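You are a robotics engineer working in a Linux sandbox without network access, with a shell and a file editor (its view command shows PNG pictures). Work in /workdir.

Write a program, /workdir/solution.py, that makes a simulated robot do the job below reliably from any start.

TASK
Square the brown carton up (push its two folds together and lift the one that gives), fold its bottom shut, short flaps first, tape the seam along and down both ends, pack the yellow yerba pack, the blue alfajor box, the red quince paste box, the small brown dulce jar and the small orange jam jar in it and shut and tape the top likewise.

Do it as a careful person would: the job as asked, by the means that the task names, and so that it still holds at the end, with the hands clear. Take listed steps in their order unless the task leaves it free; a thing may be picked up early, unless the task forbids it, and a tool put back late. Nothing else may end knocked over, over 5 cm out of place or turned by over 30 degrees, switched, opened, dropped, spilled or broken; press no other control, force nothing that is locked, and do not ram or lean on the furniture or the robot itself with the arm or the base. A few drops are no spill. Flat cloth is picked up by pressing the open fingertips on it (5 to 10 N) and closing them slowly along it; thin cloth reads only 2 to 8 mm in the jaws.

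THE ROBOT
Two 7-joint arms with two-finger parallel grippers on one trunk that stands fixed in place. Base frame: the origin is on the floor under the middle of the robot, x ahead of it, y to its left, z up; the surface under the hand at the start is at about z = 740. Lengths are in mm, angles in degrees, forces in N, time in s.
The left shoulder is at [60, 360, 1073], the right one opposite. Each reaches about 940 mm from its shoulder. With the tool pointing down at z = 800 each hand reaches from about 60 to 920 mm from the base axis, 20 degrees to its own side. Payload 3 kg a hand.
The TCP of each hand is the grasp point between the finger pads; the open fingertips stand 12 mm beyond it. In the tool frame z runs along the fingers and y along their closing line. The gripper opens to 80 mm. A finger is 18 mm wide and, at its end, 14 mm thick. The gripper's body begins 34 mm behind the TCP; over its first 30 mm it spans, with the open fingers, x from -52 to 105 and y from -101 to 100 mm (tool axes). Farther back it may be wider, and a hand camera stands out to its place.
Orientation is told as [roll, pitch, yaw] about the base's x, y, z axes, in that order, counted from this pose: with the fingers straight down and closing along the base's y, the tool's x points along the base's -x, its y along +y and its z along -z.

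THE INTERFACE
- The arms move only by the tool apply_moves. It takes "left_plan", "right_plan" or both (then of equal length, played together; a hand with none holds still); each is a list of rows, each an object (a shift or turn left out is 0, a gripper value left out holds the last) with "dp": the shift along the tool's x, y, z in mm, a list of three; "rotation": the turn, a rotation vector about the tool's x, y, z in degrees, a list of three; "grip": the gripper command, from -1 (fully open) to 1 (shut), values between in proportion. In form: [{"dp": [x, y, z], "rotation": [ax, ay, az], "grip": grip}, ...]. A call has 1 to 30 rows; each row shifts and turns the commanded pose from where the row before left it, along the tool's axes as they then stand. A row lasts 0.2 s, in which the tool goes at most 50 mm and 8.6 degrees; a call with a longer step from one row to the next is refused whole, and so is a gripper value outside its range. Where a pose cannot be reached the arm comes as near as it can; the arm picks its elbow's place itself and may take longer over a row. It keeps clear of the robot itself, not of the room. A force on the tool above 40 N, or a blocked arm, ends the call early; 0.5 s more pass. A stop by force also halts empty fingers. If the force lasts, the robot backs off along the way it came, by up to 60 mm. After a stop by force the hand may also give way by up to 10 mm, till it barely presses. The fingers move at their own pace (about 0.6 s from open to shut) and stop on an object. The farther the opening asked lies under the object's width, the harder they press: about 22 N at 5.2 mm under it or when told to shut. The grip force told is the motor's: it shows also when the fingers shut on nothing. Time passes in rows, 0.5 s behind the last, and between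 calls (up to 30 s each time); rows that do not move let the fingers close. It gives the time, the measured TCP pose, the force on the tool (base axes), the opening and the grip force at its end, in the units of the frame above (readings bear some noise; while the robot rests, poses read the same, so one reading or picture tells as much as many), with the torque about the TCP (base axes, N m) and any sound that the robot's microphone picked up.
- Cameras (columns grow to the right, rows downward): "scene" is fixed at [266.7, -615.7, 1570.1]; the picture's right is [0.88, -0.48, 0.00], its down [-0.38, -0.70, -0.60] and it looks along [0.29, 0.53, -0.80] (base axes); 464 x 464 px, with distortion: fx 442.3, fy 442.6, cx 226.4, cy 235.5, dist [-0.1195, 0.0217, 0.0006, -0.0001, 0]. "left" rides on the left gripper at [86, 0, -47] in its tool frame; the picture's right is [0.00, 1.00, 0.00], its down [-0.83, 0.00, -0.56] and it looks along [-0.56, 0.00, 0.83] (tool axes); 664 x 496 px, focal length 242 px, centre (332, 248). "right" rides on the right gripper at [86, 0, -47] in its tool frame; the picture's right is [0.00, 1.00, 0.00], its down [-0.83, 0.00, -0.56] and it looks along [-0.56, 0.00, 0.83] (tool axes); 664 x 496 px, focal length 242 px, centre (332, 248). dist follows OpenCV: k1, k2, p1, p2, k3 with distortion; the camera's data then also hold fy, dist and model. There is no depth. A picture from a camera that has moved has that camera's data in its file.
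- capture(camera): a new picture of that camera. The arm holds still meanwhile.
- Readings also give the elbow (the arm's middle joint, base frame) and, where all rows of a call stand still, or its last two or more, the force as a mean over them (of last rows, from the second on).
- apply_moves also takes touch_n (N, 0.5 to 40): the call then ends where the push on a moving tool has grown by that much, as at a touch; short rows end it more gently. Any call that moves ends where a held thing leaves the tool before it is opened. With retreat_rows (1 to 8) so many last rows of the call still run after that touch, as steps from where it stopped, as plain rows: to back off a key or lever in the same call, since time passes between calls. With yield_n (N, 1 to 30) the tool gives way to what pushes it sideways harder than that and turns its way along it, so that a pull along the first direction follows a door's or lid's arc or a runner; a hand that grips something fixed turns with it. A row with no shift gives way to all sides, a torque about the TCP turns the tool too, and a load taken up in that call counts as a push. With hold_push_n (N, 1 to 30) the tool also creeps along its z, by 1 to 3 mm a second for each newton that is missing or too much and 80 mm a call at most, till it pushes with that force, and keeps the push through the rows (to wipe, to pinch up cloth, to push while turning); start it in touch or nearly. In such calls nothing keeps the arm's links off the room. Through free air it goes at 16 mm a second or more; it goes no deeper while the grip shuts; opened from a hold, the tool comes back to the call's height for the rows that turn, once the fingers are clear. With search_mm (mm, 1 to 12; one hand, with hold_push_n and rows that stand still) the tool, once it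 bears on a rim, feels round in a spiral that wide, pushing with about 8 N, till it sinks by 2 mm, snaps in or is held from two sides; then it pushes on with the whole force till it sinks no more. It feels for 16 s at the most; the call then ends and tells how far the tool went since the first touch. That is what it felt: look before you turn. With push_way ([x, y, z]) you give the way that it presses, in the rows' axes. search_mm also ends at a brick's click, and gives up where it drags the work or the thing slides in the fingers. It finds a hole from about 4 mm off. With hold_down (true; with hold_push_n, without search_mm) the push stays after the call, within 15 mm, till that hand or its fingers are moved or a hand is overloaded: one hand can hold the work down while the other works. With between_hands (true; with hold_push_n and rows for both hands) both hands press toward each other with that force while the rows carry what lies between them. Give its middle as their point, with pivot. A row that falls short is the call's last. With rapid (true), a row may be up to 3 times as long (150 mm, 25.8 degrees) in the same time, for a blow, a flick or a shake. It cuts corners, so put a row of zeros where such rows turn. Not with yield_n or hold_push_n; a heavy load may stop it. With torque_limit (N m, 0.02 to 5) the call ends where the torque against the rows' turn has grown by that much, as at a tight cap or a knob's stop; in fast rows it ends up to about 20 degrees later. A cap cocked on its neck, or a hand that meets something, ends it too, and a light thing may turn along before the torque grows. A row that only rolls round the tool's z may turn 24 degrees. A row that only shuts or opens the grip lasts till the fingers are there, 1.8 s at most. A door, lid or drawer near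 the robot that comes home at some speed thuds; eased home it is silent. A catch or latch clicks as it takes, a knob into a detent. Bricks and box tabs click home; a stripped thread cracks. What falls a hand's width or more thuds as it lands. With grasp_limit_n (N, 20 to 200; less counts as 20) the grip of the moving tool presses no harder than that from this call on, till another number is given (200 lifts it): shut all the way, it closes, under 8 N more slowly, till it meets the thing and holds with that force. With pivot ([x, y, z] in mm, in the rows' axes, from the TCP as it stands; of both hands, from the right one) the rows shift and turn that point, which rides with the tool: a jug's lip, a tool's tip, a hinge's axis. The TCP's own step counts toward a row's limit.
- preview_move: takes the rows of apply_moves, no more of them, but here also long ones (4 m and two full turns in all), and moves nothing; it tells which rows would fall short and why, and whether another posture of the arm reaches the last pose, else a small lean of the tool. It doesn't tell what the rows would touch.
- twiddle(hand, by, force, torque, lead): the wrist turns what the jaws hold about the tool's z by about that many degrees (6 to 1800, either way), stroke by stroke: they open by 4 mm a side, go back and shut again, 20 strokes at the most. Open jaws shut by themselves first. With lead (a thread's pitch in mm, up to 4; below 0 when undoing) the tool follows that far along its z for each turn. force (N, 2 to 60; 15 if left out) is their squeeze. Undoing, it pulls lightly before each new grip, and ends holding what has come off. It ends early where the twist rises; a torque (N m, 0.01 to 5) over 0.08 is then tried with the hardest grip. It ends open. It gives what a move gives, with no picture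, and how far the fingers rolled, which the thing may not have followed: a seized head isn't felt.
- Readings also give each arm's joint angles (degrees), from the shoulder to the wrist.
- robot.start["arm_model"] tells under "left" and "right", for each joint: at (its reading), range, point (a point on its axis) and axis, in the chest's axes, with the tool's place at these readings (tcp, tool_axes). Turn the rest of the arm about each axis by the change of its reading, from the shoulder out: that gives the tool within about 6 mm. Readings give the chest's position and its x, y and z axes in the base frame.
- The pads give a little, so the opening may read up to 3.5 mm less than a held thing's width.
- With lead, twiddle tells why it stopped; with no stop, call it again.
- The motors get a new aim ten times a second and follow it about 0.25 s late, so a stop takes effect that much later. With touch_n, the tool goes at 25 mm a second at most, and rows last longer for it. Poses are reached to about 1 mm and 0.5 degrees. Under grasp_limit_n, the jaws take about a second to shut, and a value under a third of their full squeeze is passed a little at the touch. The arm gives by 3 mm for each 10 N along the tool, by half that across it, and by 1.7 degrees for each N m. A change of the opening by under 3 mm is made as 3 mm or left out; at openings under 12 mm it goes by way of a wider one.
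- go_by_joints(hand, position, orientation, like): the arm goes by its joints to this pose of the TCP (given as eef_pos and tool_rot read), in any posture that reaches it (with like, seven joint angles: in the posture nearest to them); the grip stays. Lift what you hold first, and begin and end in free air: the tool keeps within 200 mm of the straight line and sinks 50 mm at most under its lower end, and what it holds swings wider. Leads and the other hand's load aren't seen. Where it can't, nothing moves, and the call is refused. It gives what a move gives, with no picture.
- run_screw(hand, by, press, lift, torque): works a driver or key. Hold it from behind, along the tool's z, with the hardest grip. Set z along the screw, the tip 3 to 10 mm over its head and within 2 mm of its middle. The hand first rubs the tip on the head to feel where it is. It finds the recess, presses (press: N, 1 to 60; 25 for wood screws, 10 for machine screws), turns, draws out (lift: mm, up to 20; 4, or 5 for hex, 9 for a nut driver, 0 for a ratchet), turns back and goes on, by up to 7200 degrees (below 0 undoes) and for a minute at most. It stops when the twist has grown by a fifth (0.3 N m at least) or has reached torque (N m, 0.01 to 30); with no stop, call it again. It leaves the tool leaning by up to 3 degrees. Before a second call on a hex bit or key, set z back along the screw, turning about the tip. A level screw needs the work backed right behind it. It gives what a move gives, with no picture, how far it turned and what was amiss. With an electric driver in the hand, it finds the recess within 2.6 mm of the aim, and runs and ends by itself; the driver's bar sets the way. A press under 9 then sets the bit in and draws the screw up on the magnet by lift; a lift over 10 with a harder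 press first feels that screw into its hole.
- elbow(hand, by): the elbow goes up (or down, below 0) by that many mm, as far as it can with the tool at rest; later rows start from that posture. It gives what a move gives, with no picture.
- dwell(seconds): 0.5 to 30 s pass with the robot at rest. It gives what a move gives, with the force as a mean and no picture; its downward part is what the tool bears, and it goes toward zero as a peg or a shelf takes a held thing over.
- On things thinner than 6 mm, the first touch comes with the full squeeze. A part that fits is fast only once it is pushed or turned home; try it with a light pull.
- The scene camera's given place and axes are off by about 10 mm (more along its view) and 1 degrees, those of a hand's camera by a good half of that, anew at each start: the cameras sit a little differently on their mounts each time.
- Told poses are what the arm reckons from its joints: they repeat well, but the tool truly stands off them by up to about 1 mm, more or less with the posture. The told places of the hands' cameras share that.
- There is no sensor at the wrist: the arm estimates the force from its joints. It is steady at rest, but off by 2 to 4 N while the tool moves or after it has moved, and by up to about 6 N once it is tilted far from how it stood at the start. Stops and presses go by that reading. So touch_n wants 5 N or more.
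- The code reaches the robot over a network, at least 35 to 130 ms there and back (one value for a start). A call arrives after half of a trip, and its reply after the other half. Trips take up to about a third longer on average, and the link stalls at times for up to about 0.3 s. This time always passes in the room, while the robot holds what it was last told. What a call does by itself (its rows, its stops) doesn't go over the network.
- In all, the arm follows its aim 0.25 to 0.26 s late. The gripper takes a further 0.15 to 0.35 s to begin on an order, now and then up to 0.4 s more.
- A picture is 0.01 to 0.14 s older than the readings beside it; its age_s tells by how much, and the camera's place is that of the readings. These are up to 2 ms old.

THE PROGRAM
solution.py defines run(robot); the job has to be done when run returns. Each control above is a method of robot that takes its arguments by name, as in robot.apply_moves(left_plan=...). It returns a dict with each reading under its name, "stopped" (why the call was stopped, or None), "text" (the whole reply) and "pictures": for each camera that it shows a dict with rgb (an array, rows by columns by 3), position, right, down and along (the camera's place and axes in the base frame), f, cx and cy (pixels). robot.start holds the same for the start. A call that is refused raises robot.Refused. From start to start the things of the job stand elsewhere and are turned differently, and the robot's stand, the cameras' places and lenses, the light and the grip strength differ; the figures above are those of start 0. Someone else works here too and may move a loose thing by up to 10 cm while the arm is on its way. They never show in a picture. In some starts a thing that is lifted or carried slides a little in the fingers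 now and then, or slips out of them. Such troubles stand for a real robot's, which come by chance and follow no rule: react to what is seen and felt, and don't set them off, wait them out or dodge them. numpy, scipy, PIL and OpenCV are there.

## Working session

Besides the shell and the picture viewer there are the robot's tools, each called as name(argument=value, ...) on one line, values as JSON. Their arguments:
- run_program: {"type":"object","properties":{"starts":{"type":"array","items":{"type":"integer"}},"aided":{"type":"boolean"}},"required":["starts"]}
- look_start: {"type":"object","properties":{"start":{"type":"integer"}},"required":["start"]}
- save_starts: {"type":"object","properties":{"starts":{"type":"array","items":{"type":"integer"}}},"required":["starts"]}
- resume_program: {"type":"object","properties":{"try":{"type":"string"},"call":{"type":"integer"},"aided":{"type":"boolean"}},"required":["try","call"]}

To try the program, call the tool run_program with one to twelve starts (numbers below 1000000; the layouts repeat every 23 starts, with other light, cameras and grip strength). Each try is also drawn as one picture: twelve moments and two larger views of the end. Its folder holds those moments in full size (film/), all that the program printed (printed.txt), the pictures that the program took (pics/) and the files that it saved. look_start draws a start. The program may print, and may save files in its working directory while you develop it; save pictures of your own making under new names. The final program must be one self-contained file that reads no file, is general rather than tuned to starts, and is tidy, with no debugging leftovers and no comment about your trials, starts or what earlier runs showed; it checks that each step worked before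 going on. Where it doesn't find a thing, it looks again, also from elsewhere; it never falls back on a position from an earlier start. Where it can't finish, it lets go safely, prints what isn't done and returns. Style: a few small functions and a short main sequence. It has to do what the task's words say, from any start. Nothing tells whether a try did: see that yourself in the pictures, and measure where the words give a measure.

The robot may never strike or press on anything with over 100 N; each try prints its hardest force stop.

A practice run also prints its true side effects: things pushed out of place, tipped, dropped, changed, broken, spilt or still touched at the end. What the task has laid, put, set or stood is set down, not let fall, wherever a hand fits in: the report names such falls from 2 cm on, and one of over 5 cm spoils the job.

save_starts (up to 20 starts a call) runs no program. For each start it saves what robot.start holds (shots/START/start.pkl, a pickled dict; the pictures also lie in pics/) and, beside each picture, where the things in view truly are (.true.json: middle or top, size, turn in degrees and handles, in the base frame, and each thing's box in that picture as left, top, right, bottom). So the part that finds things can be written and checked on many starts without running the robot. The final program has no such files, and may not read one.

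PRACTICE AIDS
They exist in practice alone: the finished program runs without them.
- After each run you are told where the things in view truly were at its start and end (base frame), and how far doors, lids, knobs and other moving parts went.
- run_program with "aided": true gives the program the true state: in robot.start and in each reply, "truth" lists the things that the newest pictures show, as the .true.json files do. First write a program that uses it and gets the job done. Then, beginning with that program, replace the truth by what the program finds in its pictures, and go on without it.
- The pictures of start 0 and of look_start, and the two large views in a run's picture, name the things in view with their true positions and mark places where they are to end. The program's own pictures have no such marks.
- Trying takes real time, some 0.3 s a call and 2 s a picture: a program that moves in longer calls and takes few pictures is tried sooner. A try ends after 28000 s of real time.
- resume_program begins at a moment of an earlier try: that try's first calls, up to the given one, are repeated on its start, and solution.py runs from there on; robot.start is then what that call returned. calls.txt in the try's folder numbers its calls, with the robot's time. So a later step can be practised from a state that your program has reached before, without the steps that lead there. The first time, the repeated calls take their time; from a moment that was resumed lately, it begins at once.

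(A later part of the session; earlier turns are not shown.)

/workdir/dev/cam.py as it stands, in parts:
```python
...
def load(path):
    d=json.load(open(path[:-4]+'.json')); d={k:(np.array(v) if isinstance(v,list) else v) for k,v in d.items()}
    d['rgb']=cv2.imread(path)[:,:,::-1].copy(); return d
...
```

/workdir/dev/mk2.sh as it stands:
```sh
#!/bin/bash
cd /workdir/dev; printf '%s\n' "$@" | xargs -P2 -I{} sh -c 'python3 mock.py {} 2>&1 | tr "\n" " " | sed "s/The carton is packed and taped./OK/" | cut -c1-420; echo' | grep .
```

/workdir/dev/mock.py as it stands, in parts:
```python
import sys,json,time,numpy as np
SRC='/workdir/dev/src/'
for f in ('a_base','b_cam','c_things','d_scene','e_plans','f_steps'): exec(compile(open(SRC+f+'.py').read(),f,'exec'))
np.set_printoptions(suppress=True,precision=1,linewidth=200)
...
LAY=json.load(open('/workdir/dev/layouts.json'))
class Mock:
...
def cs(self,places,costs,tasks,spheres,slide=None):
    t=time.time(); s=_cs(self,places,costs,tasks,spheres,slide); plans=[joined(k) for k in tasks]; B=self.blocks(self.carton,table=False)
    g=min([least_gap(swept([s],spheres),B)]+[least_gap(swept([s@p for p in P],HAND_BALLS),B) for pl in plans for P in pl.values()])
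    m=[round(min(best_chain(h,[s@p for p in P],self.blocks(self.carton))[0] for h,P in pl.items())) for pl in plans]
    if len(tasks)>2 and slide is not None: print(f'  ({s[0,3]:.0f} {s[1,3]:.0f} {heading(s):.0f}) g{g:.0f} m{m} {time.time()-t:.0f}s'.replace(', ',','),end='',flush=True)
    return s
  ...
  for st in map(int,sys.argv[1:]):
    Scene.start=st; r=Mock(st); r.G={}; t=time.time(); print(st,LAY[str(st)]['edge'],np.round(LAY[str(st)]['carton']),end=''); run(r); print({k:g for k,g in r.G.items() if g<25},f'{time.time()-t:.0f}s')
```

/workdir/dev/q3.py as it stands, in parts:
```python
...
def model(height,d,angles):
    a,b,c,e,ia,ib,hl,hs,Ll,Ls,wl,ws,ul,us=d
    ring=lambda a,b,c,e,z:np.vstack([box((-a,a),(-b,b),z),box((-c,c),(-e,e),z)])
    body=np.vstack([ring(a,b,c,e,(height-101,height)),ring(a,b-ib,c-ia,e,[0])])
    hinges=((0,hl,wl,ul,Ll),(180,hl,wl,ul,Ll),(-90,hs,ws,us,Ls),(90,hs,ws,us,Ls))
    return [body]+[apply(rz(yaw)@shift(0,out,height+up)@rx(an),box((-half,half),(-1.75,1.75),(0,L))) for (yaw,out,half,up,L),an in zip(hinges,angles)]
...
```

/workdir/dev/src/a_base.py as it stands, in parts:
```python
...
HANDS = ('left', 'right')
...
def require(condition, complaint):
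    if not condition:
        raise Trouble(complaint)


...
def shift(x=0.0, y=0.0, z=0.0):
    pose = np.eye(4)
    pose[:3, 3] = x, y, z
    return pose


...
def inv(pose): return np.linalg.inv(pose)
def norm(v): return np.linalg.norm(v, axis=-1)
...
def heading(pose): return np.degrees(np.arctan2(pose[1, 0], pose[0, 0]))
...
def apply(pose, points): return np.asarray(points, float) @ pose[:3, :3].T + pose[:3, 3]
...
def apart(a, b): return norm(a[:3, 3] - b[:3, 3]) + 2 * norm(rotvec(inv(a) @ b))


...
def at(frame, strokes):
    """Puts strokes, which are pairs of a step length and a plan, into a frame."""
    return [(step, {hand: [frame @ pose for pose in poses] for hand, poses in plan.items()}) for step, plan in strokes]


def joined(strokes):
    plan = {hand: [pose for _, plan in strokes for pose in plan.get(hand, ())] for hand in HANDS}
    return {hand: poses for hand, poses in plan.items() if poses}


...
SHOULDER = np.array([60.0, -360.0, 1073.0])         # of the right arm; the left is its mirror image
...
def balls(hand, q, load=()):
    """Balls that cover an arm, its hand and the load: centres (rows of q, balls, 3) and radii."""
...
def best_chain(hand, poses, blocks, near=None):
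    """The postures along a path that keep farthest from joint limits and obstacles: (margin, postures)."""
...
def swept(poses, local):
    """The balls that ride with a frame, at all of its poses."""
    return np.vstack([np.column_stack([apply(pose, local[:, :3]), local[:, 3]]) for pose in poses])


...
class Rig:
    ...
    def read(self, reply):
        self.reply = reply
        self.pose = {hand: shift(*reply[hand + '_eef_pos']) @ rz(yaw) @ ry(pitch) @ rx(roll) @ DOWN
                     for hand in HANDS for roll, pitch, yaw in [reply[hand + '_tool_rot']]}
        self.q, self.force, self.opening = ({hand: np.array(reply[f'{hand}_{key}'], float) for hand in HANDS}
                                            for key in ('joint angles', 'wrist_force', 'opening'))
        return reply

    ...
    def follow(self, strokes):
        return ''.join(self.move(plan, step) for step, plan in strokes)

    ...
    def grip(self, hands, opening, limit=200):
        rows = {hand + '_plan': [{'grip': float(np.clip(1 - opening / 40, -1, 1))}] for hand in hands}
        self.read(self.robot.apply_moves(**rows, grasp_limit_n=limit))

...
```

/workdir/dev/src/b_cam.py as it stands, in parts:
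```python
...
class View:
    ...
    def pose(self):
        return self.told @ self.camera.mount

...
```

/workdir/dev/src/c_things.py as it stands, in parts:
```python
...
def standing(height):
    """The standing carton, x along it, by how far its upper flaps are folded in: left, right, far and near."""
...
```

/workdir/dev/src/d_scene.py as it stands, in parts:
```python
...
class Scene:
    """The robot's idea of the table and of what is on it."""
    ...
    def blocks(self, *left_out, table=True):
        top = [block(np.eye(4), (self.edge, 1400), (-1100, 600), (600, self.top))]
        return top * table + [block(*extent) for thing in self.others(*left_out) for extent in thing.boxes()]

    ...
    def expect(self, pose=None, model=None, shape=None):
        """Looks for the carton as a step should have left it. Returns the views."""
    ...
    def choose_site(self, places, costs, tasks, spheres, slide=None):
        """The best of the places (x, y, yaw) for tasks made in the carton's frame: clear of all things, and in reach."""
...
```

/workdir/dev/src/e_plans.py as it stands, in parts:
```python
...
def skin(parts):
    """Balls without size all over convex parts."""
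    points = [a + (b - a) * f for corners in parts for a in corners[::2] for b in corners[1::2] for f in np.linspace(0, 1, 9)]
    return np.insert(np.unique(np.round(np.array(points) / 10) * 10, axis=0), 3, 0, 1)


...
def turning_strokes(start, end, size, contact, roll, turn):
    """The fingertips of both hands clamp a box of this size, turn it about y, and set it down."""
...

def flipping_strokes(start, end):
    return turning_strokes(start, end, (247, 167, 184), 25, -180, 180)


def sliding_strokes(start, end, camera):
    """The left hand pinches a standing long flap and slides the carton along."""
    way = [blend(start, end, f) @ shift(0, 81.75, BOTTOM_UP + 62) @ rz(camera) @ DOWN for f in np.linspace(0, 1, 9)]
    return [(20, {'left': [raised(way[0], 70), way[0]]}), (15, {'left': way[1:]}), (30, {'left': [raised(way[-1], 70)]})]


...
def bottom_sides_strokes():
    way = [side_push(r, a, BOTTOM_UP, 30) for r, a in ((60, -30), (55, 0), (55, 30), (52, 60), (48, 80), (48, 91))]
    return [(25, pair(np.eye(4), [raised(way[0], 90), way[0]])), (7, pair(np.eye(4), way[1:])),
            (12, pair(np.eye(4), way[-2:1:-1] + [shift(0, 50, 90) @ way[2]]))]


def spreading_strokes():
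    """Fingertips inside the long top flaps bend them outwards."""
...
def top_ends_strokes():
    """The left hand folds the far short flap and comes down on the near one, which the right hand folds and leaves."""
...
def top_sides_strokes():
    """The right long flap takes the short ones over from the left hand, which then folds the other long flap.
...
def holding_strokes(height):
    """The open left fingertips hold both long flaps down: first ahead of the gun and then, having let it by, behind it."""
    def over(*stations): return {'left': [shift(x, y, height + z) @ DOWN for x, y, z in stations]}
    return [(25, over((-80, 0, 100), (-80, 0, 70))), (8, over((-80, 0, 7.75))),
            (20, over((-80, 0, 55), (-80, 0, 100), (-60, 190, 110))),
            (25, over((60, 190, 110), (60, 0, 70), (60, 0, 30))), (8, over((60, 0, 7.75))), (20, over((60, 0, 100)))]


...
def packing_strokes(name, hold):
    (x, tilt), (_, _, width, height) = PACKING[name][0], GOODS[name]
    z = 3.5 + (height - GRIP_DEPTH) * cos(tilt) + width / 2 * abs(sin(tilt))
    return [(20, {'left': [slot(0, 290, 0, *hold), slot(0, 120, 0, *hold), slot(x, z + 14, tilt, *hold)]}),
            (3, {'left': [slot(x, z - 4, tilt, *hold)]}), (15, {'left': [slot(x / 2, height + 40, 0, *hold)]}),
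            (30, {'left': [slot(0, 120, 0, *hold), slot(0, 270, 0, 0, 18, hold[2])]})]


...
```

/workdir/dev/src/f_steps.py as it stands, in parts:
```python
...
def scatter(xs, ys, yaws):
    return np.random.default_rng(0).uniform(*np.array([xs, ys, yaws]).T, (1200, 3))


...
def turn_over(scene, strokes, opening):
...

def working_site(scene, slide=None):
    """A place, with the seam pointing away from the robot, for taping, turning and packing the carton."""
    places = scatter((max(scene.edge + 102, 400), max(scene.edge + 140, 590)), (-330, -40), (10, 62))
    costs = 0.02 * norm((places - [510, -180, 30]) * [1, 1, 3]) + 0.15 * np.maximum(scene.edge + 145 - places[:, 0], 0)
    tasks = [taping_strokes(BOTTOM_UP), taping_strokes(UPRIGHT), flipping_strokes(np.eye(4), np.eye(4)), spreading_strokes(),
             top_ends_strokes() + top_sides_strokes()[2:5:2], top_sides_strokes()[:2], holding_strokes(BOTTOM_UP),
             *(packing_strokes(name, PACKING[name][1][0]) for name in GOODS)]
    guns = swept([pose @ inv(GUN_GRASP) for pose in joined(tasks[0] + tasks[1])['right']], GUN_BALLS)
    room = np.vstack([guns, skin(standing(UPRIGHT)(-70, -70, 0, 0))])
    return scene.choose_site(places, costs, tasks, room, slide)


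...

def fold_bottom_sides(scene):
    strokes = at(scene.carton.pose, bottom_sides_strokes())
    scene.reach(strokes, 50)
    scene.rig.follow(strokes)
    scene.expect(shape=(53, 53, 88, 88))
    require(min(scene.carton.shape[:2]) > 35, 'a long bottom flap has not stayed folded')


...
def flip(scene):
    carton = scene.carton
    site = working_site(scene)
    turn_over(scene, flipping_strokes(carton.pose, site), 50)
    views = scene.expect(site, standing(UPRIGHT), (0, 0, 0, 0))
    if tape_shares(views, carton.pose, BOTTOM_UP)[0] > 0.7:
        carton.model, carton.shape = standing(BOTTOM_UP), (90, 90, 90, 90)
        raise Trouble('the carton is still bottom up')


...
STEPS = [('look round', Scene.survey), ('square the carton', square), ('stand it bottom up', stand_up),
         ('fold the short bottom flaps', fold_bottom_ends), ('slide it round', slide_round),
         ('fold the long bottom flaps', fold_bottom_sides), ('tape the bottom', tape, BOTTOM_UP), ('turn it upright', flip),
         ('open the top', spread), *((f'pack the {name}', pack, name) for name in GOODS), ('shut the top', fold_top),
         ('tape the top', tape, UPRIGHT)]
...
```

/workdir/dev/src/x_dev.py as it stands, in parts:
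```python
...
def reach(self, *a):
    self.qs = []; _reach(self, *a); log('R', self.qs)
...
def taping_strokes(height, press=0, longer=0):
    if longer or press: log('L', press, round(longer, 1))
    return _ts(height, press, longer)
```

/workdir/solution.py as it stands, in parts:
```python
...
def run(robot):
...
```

```bash
cd /workdir/dev; cat > g2.py <<'E'
from mock import *
import mock
st=sys.argv[1]; Scene.start=st; r=Mock(int(st)); r.G={}; 
_am=Mock.apply_moves
def am(s,**k):
    rep=_am(s,**k)
    if hasattr(s,'rig'):
        rig=s.rig; (A,ra),(B,rb)=(balls(h,s.q[h][None],rig.load[h]) for h in HANDS); d=norm(A[0][:,None]-B[0])-ra[:,None]-rb; i,j=np.unravel_index(d.argmin(),d.shape)
        if d.min()<12:
            C=inv(SC[0].carton.pose); print(s.step,[h for h in HANDS if h+'_plan' in k],round(d.min()),i-len(ra),j-len(rb),apply(C,A[0][i]).round(),apply(C,B[0][j]).round(),'tcp',*[apply(C,s.p[h][:3,3]).round() for h in HANDS],s.q['left'].round())
    return rep
Mock.apply_moves=am
SC=[]; _i=Scene.__init__
def init(s,rig): _i(s,rig); SC.append(s)
Scene.__init__=init
run(r)
E
python3 g2.py 2 | cut -c1-230
```

```text
  (494 -225 62) g43 m[26,33,18,42,18,43,17,49,51,49,50,42] 14stapettom ['right'] -16 -7 -3 [-80.   0. 396.] [-86. -42. 491.] tcp [-80.   0. 189.] [183.   0. 404.] [ 91.  68. -65.  61.  59.  80. 100.]
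tapettom ['right'] -42 -7 -3 [-80.   0. 396.] [-74. -35. 465.] tcp [-80.   0. 189.] [183.   0. 322.] [ 91.  68. -65.  61.  59.  80. 100.]
tapettom ['right'] -11 -7 -3 [-80.   0. 396.] [-103.  -31.  497.] tcp [-80.   0. 189.] [151.   0. 358.] [ 91.  68. -65.  61.  59.  80. 100.]
tapettom ['right'] 7 -7 -3 [-80.   0. 396.] [-109.  -25.  517.] tcp [-80.   0. 189.] [141.  -0. 385.] [ 91.  68. -65.  61.  59.  80. 100.]
tapettom ['right'] -3 -7 -3 [-80.   0. 396.] [-113.  -30.  504.] tcp [-80.   0. 189.] [142.   0. 366.] [ 91.  68. -65.  61.  59.  80. 100.]
tapettom ['left'] -3 -7 -3 [-80.   0. 396.] [-113.  -30.  504.] tcp [-80.   0. 189.] [142.   0. 366.] [ 91.  68. -65.  61.  59.  80. 100.]
open top ['left', 'right'] -5 -7 -6 [ -0.  89. 377.] [-47. -15. 388.] tcp [ -0.  60. 172.] [  0. -60. 172.] [ 49.  29.   8. 104. -12.  40.  36.]
open top ['left', 'right'] 8 -7 -5 [ -0. 106. 469.] [-88.  25. 513.] tcp [ -0.  78. 264.] [  0. -78. 264.] [ 45.  20.  14. 104. -11.  50.  36.]
open top ['left'] 8 -7 -5 [ -0. 106. 469.] [-88.  25. 513.] tcp [ -0.  78. 264.] [  0. -78. 264.] [ 45.  20.  14. 104. -11.  50.  36.]
tape top ['right'] -3 -7 -3 [-80.   0. 316.] [-61. -34. 426.] tcp [-80.  -0. 109.] [184.  -0. 242.] [ 90.  72. -57.  62.  57.  72. 100.]
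The carton is packed and taped.
```

```bash
cd /workdir/dev; cat > ed.py <<'E'
def sub(p, old, new):
    s=open(p).read(); assert s.count(old)==1,(p,old,s.count(old)); open(p,'w').write(s.replace(old,new))
def between(p, a, b, new):
    s=open(p).read(); i=s.index(a); j=s.index(b,i); open(p,'w').write(s[:i]+new+s[j:])
A,B,C,D,E,F,X=('/workdir/dev/src/'+n+'.py' for n in ('a_base','b_cam','c_things','d_scene','e_plans','f_steps','x_dev'))
E
python3 - <<'E'
from ed import *
between(F,"def working_site","def fold_bottom_sides",'''def working_site(scene, height):
    """Where the upper flaps can be worked; the seam points at the right shoulder, which keeps the arms apart."""
    def bearing(places): return np.degrees(np.arctan2(places[:, 1] - SHOULDER[1], places[:, 0] - SHOULDER[0]))
    carton = scene.carton
    places = scatter((max(scene.edge + 102, 390), max(scene.edge + 140, 590)), (-300, -40), (-12, 22))
    places[:, 2] += bearing(places)
    places[0] = *carton.pose[:2, 3], heading(carton.pose)
    costs = 0.02 * norm(places[:, :2] - [520, -160]) + 0.15 * np.maximum(scene.edge + 145 - places[:, 0], 0)
    costs += 0.03 * np.maximum(places[:, 2] - bearing(places) - 5, 0) ** 2 + 4 * (np.arange(len(places)) > 0)
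    tasks = [taping_strokes(height), holding_strokes(height)]
    if height == BOTTOM_UP:
        tasks, flaps = tasks + [bottom_sides_strokes(), flipping_strokes()], (0, 0, 0, 0)
    else:
        sides, flaps = top_sides_strokes(), (-70, -70, 0, 0)
        tasks += [spreading_strokes(), top_ends_strokes() + sides[2:5:2], sides[:2],
                  *(packing_strokes(name, PACKING[name][1][0]) for name in GOODS)]
    guns = swept([pose @ inv(GUN_GRASP) for pose in joined(tasks[0])['right']], GUN_BALLS)
    room = np.vstack([guns, skin(standing(UPRIGHT)(*flaps))])
    return scene.choose_site(places, costs, tasks, room, skin(carton.model(*carton.shape)[:1]))


def slide(scene, height):
    rig, carton = scene.rig, scene.carton
    site = working_site(scene, height)
    if apart(site, carton.pose) < 8:
        return
    strokes = max((sliding_strokes(carton.pose, site, height, camera) for camera in (0, 180)),
                  key=lambda strokes: best_chain('left', joined(strokes)['left'], scene.blocks(carton))[0])
    scene.reach(strokes, 45)
    rig.follow(strokes[:1])
    rig.grip(['left'], 0, 20)
    rig.follow(strokes[1:2])
    rig.grip(['left'], 30)
    rig.follow(strokes[2:])
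    scene.expect(site)
    require(apart(carton.pose, site) < 30, 'the carton has not followed the hand')


''')
between(F,"    site = working_site(scene)\n    turn_over","    if tape_shares",'''    turn_over(scene, at(carton.pose, flipping_strokes()), 50)
    views = scene.expect(None, standing(UPRIGHT), (0, 0, 0, 0))
''')
sub(F,"('slide it round', slide_round)","('slide it round', slide, BOTTOM_UP)")
sub(F,"         ('open the top', spread), ","         ('slide it into reach', slide, UPRIGHT), ('open the top', spread),\n         ")
sub(E,"def flipping_strokes(start, end):\n    return turning_strokes(start, end,","def flipping_strokes():\n    return turning_strokes(np.eye(4), np.eye(4),")
sub(E,"def sliding_strokes(start, end, camera):","def sliding_strokes(start, end, height, camera):")
sub(E,"shift(0, 81.75, BOTTOM_UP + 62)","shift(0, 81.75, height + 62)")
sub('mock.py',"if len(tasks)>2 and slide is not None: print(f'  ({s[0,3]:.0f} {s[1,3]:.0f} {heading(s):.0f}) g{g:.0f} m{m}","if len(tasks)>2: print(f'  ({s[0,3]:.0f} {s[1,3]:.0f} {heading(s):.0f}) g{g:.0f} m{m[:5]+[min(m[5:]+[99])]}")
sub('mock.py',"if g<25}","if g<12}")
sub('mock.py',"np.round(LAY[str(st)]['carton']),end","end")
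E
time ./mk2.sh 17 9 0 10 2 8 15 12 14 6 3 7 13 5 11 16 1 4
```

```text
9 202  (423 -165 49) g2 m[20,19,25,1,99] 4s  (457 -127 49) g15 m[22,19,32,8,51,41] 4sOK {} 21s 
17 200  (408 -172 49) g4 m[19,19,26,3,99] 4s  (466 -129 49) g21 m[23,19,33,10,53,41] 5sOK {'foldlaps': -29, 'tape top': -9} 23s 
0 298  (556 -142 25) g23 m[13,39,41,16,99] 4s  (545 -122 36) g35 m[19,35,43,18,59,33] 4sOK {} 23s 
10 346  (552 -207 25) g11 m[18,20,47,7,99] 9s  (567 -216 25) g35 m[18,17,47,18,58,21] 5sOK {} 26s 
2 348  (568 -201 23) g19 m[18,12,50,15,99] 10s  (566 -178 27) g39 m[18,33,49,18,59,25] 4sOK {} 26s 
8 348  (566 -178 27) g19 m[18,26,46,9,99] 6s  (566 -178 27) g64 m[18,33,49,18,59,25] 4sOK {} 22s 
12 348  (574 -150 25) g28 m[15,31,44,17,99] 11s  (574 -150 25) g73 m[16,37,51,18,60,21] 4sOK {} 26s 
15 348  (552 -207 25) g13 m[18,20,47,8,99] 11s  (565 -148 27) g36 m[18,41,50,18,59,25] 4sOK {} 28s 
14 350  (545 -240 26) g2 m[18,3,46,2,99] 6s  (570 -156 28) g32 m[18,38,51,18,61,25] 4sOK {} 23s 
6 398  (579 -150 24) g27 m[15,29,45,18,99] 5s  (579 -150 24) g86 m[17,35,52,18,61,21] 4sOK {} 24s 
3 400  (542 -236 27) g4 m[18,9,46,1,99] 10s  (559 -229 27) g27 m[18,15,46,16,58,21] 6sOK {} 28s 
7 446  (563 -191 25) g20 m[18,21,47,11,99] 14s  (578 -196 22) g30 m[18,19,49,18,59,21] 6sOK {} 32s 
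5 448  (575 -125 26) g31 m[13,38,41,17,99] 12s  (583 -178 26) g80 m[18,26,52,18,59,21] 6sOK {} 28s 
13 446  (576 -182 22) g57 m[16,17,49,18,99] 24s  (576 -182 22) g122 m[16,26,49,18,58,21] 5sOK {} 38s 
11 448  (570 -188 22) g24 m[17,18,48,17,99] 11s  (579 -196 22) g31 m[18,19,49,18,59,21] 5sOK {} 25s 
16 448  (557 -223 23) g7 m[18,4,49,11,99] 8s  (556 -240 26) g20 m[19,10,45,16,58,18] 6sOK {} 23s 
1 496  (598 -166 21) g31 m[9,12,52,22,99] 12s  (598 -166 21) g118 m[13,21,54,18,62,20] 22sOK {} 44s 
4 496  (598 -166 21) g57 m[9,12,52,22,99] 23s  (598 -166 21) g54 m[13,21,54,18,62,20] 16sOK {} 49s 
real	4m20.643s
user	8m27.522s
sys	0m1.846s
```

```bash
cd /workdir; ls; ls dev dev/src; cat dev/b.sh; wc -l dev/src/*.py
```

```text
__pycache__
dev
pics
runs
shots
solution.py
start0
dev:
a.png
addlay.py
aik.py
aik0.py
b.png
b.sh
bak068
cam.py
clamp0.py
e1.py
e10.py
e11.py
e12.py
e13.py
e14.py
e15.py
e16.py
e17.py
e18.py
e19.py
e2.py
e3.py
e4.py
e5.py
e6.py
e7.py
e8.py
e9.py
ed.py
exp1.py
exp2.py
flap0.py
g1.py
g2.py
gun0.py
k1.py
k10.py
k11.py
k12.py
k2.py
k3.py
k4.py
k5.py
k6.py
k7.py
k8.py
k9.py
kin.py
lay.py
layouts.json
lg.sh
lib0.py
m0.png
m1.png
m1.txt
m2.txt
mk.sh
mk2.sh
mklay.py
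mock.py
mont.py
mounts034.pkl
p0.py
p1.py
p2.py
p3.py
p4.py
p5.py
p6.py
p7.py
p8.py
q1.py
q2.py
q3.py
q4.py
q5.py
q6.py
q7.py
q8.py
q9.py
rp.py
s1.py
src
t.py
tape0.py
tr.py
v.py
variant.txt

dev/src:
a_base.py
b_cam.py
c_things.py
d_scene.py
e_plans.py
f_steps.py
mk.sh
old
x_dev.py
#!/bin/bash
# b.sh [run step [last]] : dev build, optionally resuming
cd /workdir/dev/src; cat a_base.py b_cam.py c_things.py d_scene.py e_plans.py f_steps.py x_dev.py > /workdir/solution.py
if [ -n "$1" ] && [ "$1" != "-" ]; then f=$(ls -d /workdir/runs/$1*)/state$2.pkl; echo "RESUME = '$(base64 -w0 $f)'" >> /workdir/solution.py; python3 -c "import pickle;print('$(basename $(dirname $f))','call',pickle.load(open('$f','rb'))['n'])"; fi
if [ -n "$3" ]; then echo "LAST = $3" >> /workdir/solution.py; fi
python3 -c "compile(open('/workdir/solution.py').read(),'s','exec')"
  344 dev/src/a_base.py
  209 dev/src/b_cam.py
   68 dev/src/c_things.py
  150 dev/src/d_scene.py
  199 dev/src/e_plans.py
  350 dev/src/f_steps.py
  114 dev/src/x_dev.py
 1434 total
```

```bash
cd /workdir/dev/src; cat a_base.py
```

```text
import re

import cv2
import numpy as np
from scipy.optimize import least_squares
from scipy.spatial.transform import Rotation

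HANDS = ('left', 'right')


class Trouble(Exception):
    """A step did not work."""


def require(condition, complaint):
    if not condition:
        raise Trouble(complaint)


# ---------------------------------------------------------------- poses (4 x 4, mm and degrees)

def shift(x=0.0, y=0.0, z=0.0):
    pose = np.eye(4)
    pose[:3, 3] = x, y, z
    return pose


def spin(vector):
    pose = np.eye(4)
    pose[:3, :3] = Rotation.from_rotvec(vector, degrees=True).as_matrix()
    return pose


def rx(a): return spin([a, 0, 0])
def ry(a): return spin([0, a, 0])
def rz(a): return spin([0, 0, a])
def sin(a): return np.sin(np.radians(a))
def cos(a): return np.cos(np.radians(a))
def inv(pose): return np.linalg.inv(pose)
def norm(v): return np.linalg.norm(v, axis=-1)
def unit(v): return v / norm(v)[..., None]
def dot(a, b): return (a * b).sum(-1)
def wrap(a, period=360): return (a + period / 2) % period - period / 2
def heading(pose): return np.degrees(np.arctan2(pose[1, 0], pose[0, 0]))
def rotvec(pose): return Rotation.from_matrix(pose[:3, :3]).as_rotvec(degrees=True)
def apply(pose, points): return np.asarray(points, float) @ pose[:3, :3].T + pose[:3, 3]
def place(x, y, z, yaw): return shift(x, y, z) @ rz(yaw)
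def raised(pose, height): return shift(0, 0, height) @ pose
def apart(a, b): return norm(a[:3, 3] - b[:3, 3]) + 2 * norm(rotvec(inv(a) @ b))


DOWN = ry(180)                      # fingers down, closing along y, camera towards -x
MIRROR = np.diag([1.0, -1.0, 1.0, 1.0])


def blend(a, b, f):
    pose = a @ spin(f * rotvec(inv(a) @ b))
    pose[:3, 3] = a[:3, 3] + f * (b[:3, 3] - a[:3, 3])
    return pose


def refine(plan, step, turn):
    """Splits the legs of a plan {hand: poses} evenly, for all its hands alike."""
    out = {hand: [poses[0]] for hand, poses in plan.items()}
    for k in range(1, len(next(iter(plan.values())))):
        legs = [inv(poses[k - 1]) @ poses[k] for poses in plan.values()]
        n = int(max(max(norm(leg[:3, 3]) / step, norm(rotvec(leg)) / turn) for leg in legs)) + 1
        for hand, poses in plan.items():
            out[hand] += [blend(poses[k - 1], poses[k], i / n) for i in range(1, n + 1)]
    return out


def pair(frames, poses):
    """The left hand takes these poses in these frames, the right one their mirror images."""
    frames = frames if isinstance(frames, list) else [frames] * len(poses)
    return {'left': [f @ p for f, p in zip(frames, poses)],
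            'right': [f @ MIRROR @ p @ MIRROR for f, p in zip(frames, poses)]}


def part(plan, start, stop=None):
    return {hand: poses[start:stop] for hand, poses in plan.items()}


def at(frame, strokes):
    """Puts strokes, which are pairs of a step length and a plan, into a frame."""
    return [(step, {hand: [frame @ pose for pose in poses] for hand, poses in plan.items()}) for step, plan in strokes]


def joined(strokes):
    plan = {hand: [pose for _, plan in strokes for pose in plan.get(hand, ())] for hand in HANDS}
    return {hand: poses for hand, poses in plan.items() if poses}


# ---------------------------------------------------------------- the arms

SHOULDER = np.array([60.0, -360.0, 1073.0])         # of the right arm; the left is its mirror image
LOW = np.array([-164, -99, -164, 6, -164, -33, -209.0])
HIGH = np.array([164, 99, 164, 174, 164, 179, 119.0])
HAND_BALLS = np.array([[0, y, z, 24] for y in (-78, -39, 0, 39, 78) for z in (-57, -85)]
                      + [[0, y, -8, 18] for y in (-40, 0, 40)]
                      + [[86, 0, -70, 21], [50, 0, -88, 14], [-35, 0, -62, 18], [44, -44, -125, 30],
                         [0, 0, -135, 45], [0, 0, -170, 46], [0, 0, -207, 50]], float)


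def sided(hand, pose):
    return MIRROR @ pose @ MIRROR if hand == 'left' else pose


def links(hand, q):
    """Elbows, wrists and tool poses for rows of joint angles."""
    def turned(axes, angles): return Rotation.from_euler(axes, angles, degrees=True).as_matrix()
    upper = turned('ZYZ', q[:, :3])
    elbow = SHOULDER + upper @ [82.5, 0, 316]
    fore = upper @ turned('Y', q[:, 3:4])
    wrist = elbow + fore @ [-82.5, 0, 384]
    head = fore @ turned('ZY', q[:, 4:6])
    tool = np.tile(np.eye(4), (len(q), 1, 1))
    tool[:, :3, :3], tool[:, :3, 3] = head @ turned('Z', q[:, 6:]), wrist + head @ [-88, 0, 207]
    side = [1, -1, 1] if hand == 'left' else 1
    return elbow * side, wrist * side, sided(hand, tool)


def postures(hand, pose):
    """The joint angles that reach a pose, for many values of the last joint."""
    def angle(a, b, axis): return np.degrees(np.arctan2(dot(np.cross(a, b), axis), dot(a, b)))
    x, y, z, p = sided(hand, pose)[:3].T
    q7 = np.arange(LOW[6] + 1, HIGH[6], 4.0)
    offset = np.outer(cos(q7), x) - np.outer(sin(q7), y)
    a6 = np.cross(z, offset)
    reach = p - 207 * z + 88 * offset - SHOULDER
    r, upper, fore = norm(reach), np.hypot(316, 82.5), np.hypot(384, 82.5)
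    bend1, bend2 = np.arctan2(82.5, 316), np.arctan2(82.5, 384)
    found = []
    with np.errstate(invalid='ignore'):
        q4 = 180 + np.degrees(bend1 + bend2 - np.arccos((upper ** 2 + fore ** 2 - r ** 2) / (2 * upper * fore)))
        along = unit(reach - a6 * dot(reach, a6)[:, None])
        c = np.cos(np.arccos((fore ** 2 + r ** 2 - upper ** 2) / (2 * fore * r)) + bend2) * r / dot(reach, along)
        for sign in (1, -1):
            a5 = along * c[:, None] + sign * np.cross(a6, along) * np.sqrt(1 - c * c)[:, None]
            a4 = unit(np.cross(reach, a5))
            a3 = a5 * cos(q4)[:, None] - np.cross(a4, a5) * sin(q4)[:, None]
            for front in (1, -1):
                q1 = np.degrees(np.arctan2(front * a3[:, 1], front * a3[:, 0]))
                a2 = np.column_stack([-sin(q1), cos(q1), 0 * q1])
                found.append(np.column_stack([q1, front * np.degrees(np.arccos(a3[:, 2])), angle(a2, a4, a3), q4,
                                              angle(a4, a6, a5), angle(a5, z[None], a6), q7]))
        q = np.vstack(found)
        return q[((q > LOW) & (q < HIGH)).all(1) & (np.abs(q[:, 0]) < 115)]


def balls(hand, q, load=()):
    """Balls that cover an arm, its hand and the load: centres (rows of q, balls, 3) and radii."""
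    elbow, wrist, tool = links(hand, q)
    local = np.vstack([HAND_BALLS, *load])
    on_hand = np.einsum('nij,bj->nbi', tool[:, :3, :3], local[:, :3]) + tool[:, None, :3, 3]
    on_arm = np.stack([wrist + (elbow - wrist) * f for f in np.linspace(0, 1, 6)], 1)
    return np.concatenate([on_hand, on_arm], 1), np.concatenate([local[:, 3], np.full(6, 70.0)])


def block(pose, xs, ys, zs, pad=0):
    """An obstacle: a box in the given frame, padded all round."""
    low, high = np.array([xs, ys, zs], float).T
    return inv(pose @ shift(*(low + high) / 2)), (high - low) / 2, pad


def clearance(points, radii, blocks):
    """The least gap between each row of balls and the obstacles."""
    gap = np.full(points.shape[:-2], 1e3)
    for to_local, half, pad in blocks:
        d = np.abs(apply(to_local, points)) - half
        gap = np.minimum(gap, (norm(np.maximum(d, 0)) + np.minimum(d.max(-1), 0) - radii - pad).min(-1))
    return gap


BODY = [block(np.eye(4), (-200, 140), (-450, 450), (0, 760)),
        *(block(np.eye(4), (60, 60), (y, y), (740, 1073), 115) for y in (-360, 360))]


def best_chain(hand, poses, blocks, near=None):
    """The postures along a path that keep farthest from joint limits and obstacles: (margin, postures)."""
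    rows = []
    for pose in refine({hand: poses}, 90, 15)[hand]:
        q = postures(hand, pose)
        if not len(q):
            return -99, None
        points, radii = balls(hand, q)
        arm = clearance(points[:, -6:], radii[-6:], blocks + BODY)
        merit = np.minimum.reduce([np.minimum(q - LOW, HIGH - q).min(1), q[:, 3] - 35, arm, (points[:, -1, 2] - 1000) / 4])
        state = np.column_stack([q[:, 3:], points[:, -1] / 4])
        cost = 0.02 * np.abs(q[:, :3]).sum(1) + (1400 - points[:, -1, 2]) / 60 - 0.1 * merit
        if rows:
            _, last, last_merit, last_cost, _ = rows[-1]
            jump = np.abs(state[:, None] - last[None]).max(2)
            through = np.where(jump < 30, np.minimum(last_merit[None], merit[:, None]), -99)
            total = last_cost[None] + cost[:, None] + 0.1 * jump
            back = (np.minimum(through, 18) - 0.04 * total).argmax(1)
            merit, cost = through[np.arange(len(q)), back], total[np.arange(len(q)), back]
        else:
            back = np.zeros(len(q), int)
            cost = cost + (0 if near is None else 0.2 * np.abs(q - near).max(1))
        rows.append((q, state, merit, cost, back))
    k = (np.minimum(rows[-1][2], 18) - 0.04 * rows[-1][3]).argmax()
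    margin, chain = rows[-1][2][k], []
    for q, _, _, _, back in rows[::-1]:
        chain.insert(0, q[k])
        k = back[k]
    return margin, np.array(chain)


def swept(poses, local):
    """The balls that ride with a frame, at all of its poses."""
    return np.vstack([np.column_stack([apply(pose, local[:, :3]), local[:, 3]]) for pose in poses])


def least_gap(spheres, blocks):
    return clearance(spheres[:, :3], spheres[:, 3], blocks)


class Rig:
    """The robot: readings, straight moves and planned travel."""

    def __init__(self, robot):
        self.robot = robot
        self.load = {hand: () for hand in HANDS}
        self.read(robot.start)
        self.aim = dict(self.pose)

    def read(self, reply):
        self.reply = reply
        self.pose = {hand: shift(*reply[hand + '_eef_pos']) @ rz(yaw) @ ry(pitch) @ rx(roll) @ DOWN
                     for hand in HANDS for roll, pitch, yaw in [reply[hand + '_tool_rot']]}
        self.q, self.force, self.opening = ({hand: np.array(reply[f'{hand}_{key}'], float) for hand in HANDS}
                                            for key in ('joint angles', 'wrist_force', 'opening'))
        return reply

    def move(self, plan, step=40, **options):
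        """Follows {hand: poses} in straight legs. Returns what was heard; a touch (touch_n) ends it early."""
        heard, hitches = '', 0
        while any(plan.values()):
            path = refine({hand: [self.aim[hand], *poses] for hand, poses in plan.items()}, step, np.clip(step / 4, 2, 7))
            rows, plan = {}, part(path, 31)
            for hand, poses in part(path, 0, 31).items():
                legs = [inv(a) @ b for a, b in zip(poses, poses[1:])]
                rows[hand + '_plan'] = [{'dp': leg[:3, 3].tolist(), 'rotation': rotvec(leg).tolist()} for leg in legs]
                self.aim[hand] = poses[-1]
            reply = self.read(self.robot.apply_moves(**rows, **options))
            heard += ''.join(line for line in reply['text'].splitlines() if line.startswith('heard'))
            errors = [inv(self.aim[hand]) @ self.pose[hand] for hand in plan]
            if reply['stopped'] or any(norm(e[:3, 3]) > 18 or norm(rotvec(e)) > 8 for e in errors):
                self.aim = dict(self.pose)
                hitch = re.search(r'row (\d+).*blocked', reply['stopped'] or '')
                if hitch and hitches < 2:           # an arm that is slow in changing its posture also counts as blocked
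                    plan, hitches = part(path, int(hitch[1])), hitches + 1
                elif reply['stopped'] and 'touch_n' in options:
                    break
                else:
                    raise Trouble(reply['stopped'] or 'an arm fell short of its aim')
        return heard

    def follow(self, strokes):
        return ''.join(self.move(plan, step) for step, plan in strokes)

    def nudge(self, hands, offset, **options):
        """Shifts hands along the base's axes."""
        return self.move({hand: [shift(*offset) @ self.aim[hand]] for hand in hands}, **options)

    def grip(self, hands, opening, limit=200):
        rows = {hand + '_plan': [{'grip': float(np.clip(1 - opening / 40, -1, 1))}] for hand in hands}
        self.read(self.robot.apply_moves(**rows, grasp_limit_n=limit))

    def rest(self, seconds):
        self.read(self.robot.dwell(seconds=seconds))

    def gaps(self, hand, q, blocks):
        """The least gaps to the obstacles and to the other arm, for rows of joint angles."""
        other = HANDS[hand == 'left']
        points, radii = balls(hand, q, self.load[hand])
        others, sizes = balls(other, self.q[other][None], self.load[other])
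        upper = np.linspace(sided(other, shift(*SHOULDER))[:3, 3], others[0, -1], 5)
        between = norm(points[:, :, None] - np.vstack([others[0], upper])) - radii[:, None] - np.append(sizes, [75] * 5)
        return clearance(points, radii, blocks + BODY), between.min((1, 2))

    def route(self, hand, goal, blocks, distance):
        """Joint angles along a free way to the goal, if there is one: two trees grow towards each other."""
        start, rng = self.q[hand], np.random.default_rng(distance)
        ends = list(zip((start, goal), *self.gaps(hand, np.array([start, goal]), blocks)))

        def advance(a, b):
            way = np.linspace(a, b, int(np.abs(b - a).max() / 2.5) + 2)
            need = np.min([np.array(gaps)[:, None] - 3 + np.abs(way - end).max(1) / 2 for end, *gaps in ends], 0)
            free = (np.array(self.gaps(hand, way, blocks)) > np.minimum(need, [[35], [distance]])).all(0)
            return b if free.all() else way[max(free.argmin() - 2, 0)]

        trees = [[start]], [[goal]]
        for attempt in range(1500):
            target = start + (goal - start) * rng.random() + rng.normal(0, min(attempt, 10 + attempt / 20), 7)
            target = np.clip(target, LOW + 8, HIGH - 8)
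            for tree in trees[::-1] if attempt % 2 else trees:
                path = tree[norm(np.array([p[-1] for p in tree]) - target).argmin()]
                target = advance(path[-1], target)
                tree.append(path + [target])
            if norm(trees[0][-1][-1] - trees[1][-1][-1]) == 0:
                stops, way = trees[0][-1][1:] + trees[1][-1][-2::-1], [start]
                while stops:
                    k = max([0] + [k for k, stop in enumerate(stops) if advance(way[-1], stop) is stop])
                    way += list(np.linspace(way[-1], stops[k], int(np.abs(stops[k] - way[-1]).max() / 35) + 2)[1:])
                    stops = stops[k + 1:]
                return way[1:]
        return []

    def travel(self, hand, poses, blocks, work=None):
        """Goes round the obstacles to the first pose, in a posture from which the others can be followed."""
        outward = np.array([0, 40 if hand == 'left' else -40, 15])
        for distance in (70, 95, 120):
            for _ in range(4):
                if self.gaps(hand, self.q[hand][None], [])[1] < distance:
                    self.nudge([hand], outward)
            for k in range(7):
                margin, chain = best_chain(hand, [shift(*k * outward) @ poses[0], *poses],
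                                           blocks if work is None else work, self.q[hand])
                if margin < -5:
                    raise Trouble(f'a place is out of the {hand} arm\'s reach')
                if self.gaps(hand, chain[:1], [])[1] > distance:
                    break
            way = self.route(hand, chain[0], blocks, distance)
            if way and all(self.hop(hand, q) for q in way):
                return self.move({hand: poses[:1]})
        raise Trouble(f'the {hand} arm finds no free way')

    def hop(self, hand, q):
        pose = links(hand, q[None])[2][0]
        r = (pose @ DOWN)[:3, :3]
        yaw = np.degrees(np.arctan2(r[1, 0], r[0, 0]))
        r = rz(-yaw)[:3, :3] @ r
        angles = [np.degrees(np.arctan2(-r[1, 2], r[1, 1])), np.degrees(np.arctan2(-r[2, 0], r[0, 0])), yaw]
        try:
            reply = self.read(self.robot.go_by_joints(hand=hand, position=pose[:3, 3].tolist(),
                                                      orientation=[float(a) for a in angles], like=q.tolist()))
        except self.robot.Refused:
            return False
        self.aim[hand] = self.pose[hand] if reply['stopped'] else pose
        if reply['stopped']:
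            raise Trouble(reply['stopped'])
        return True
```

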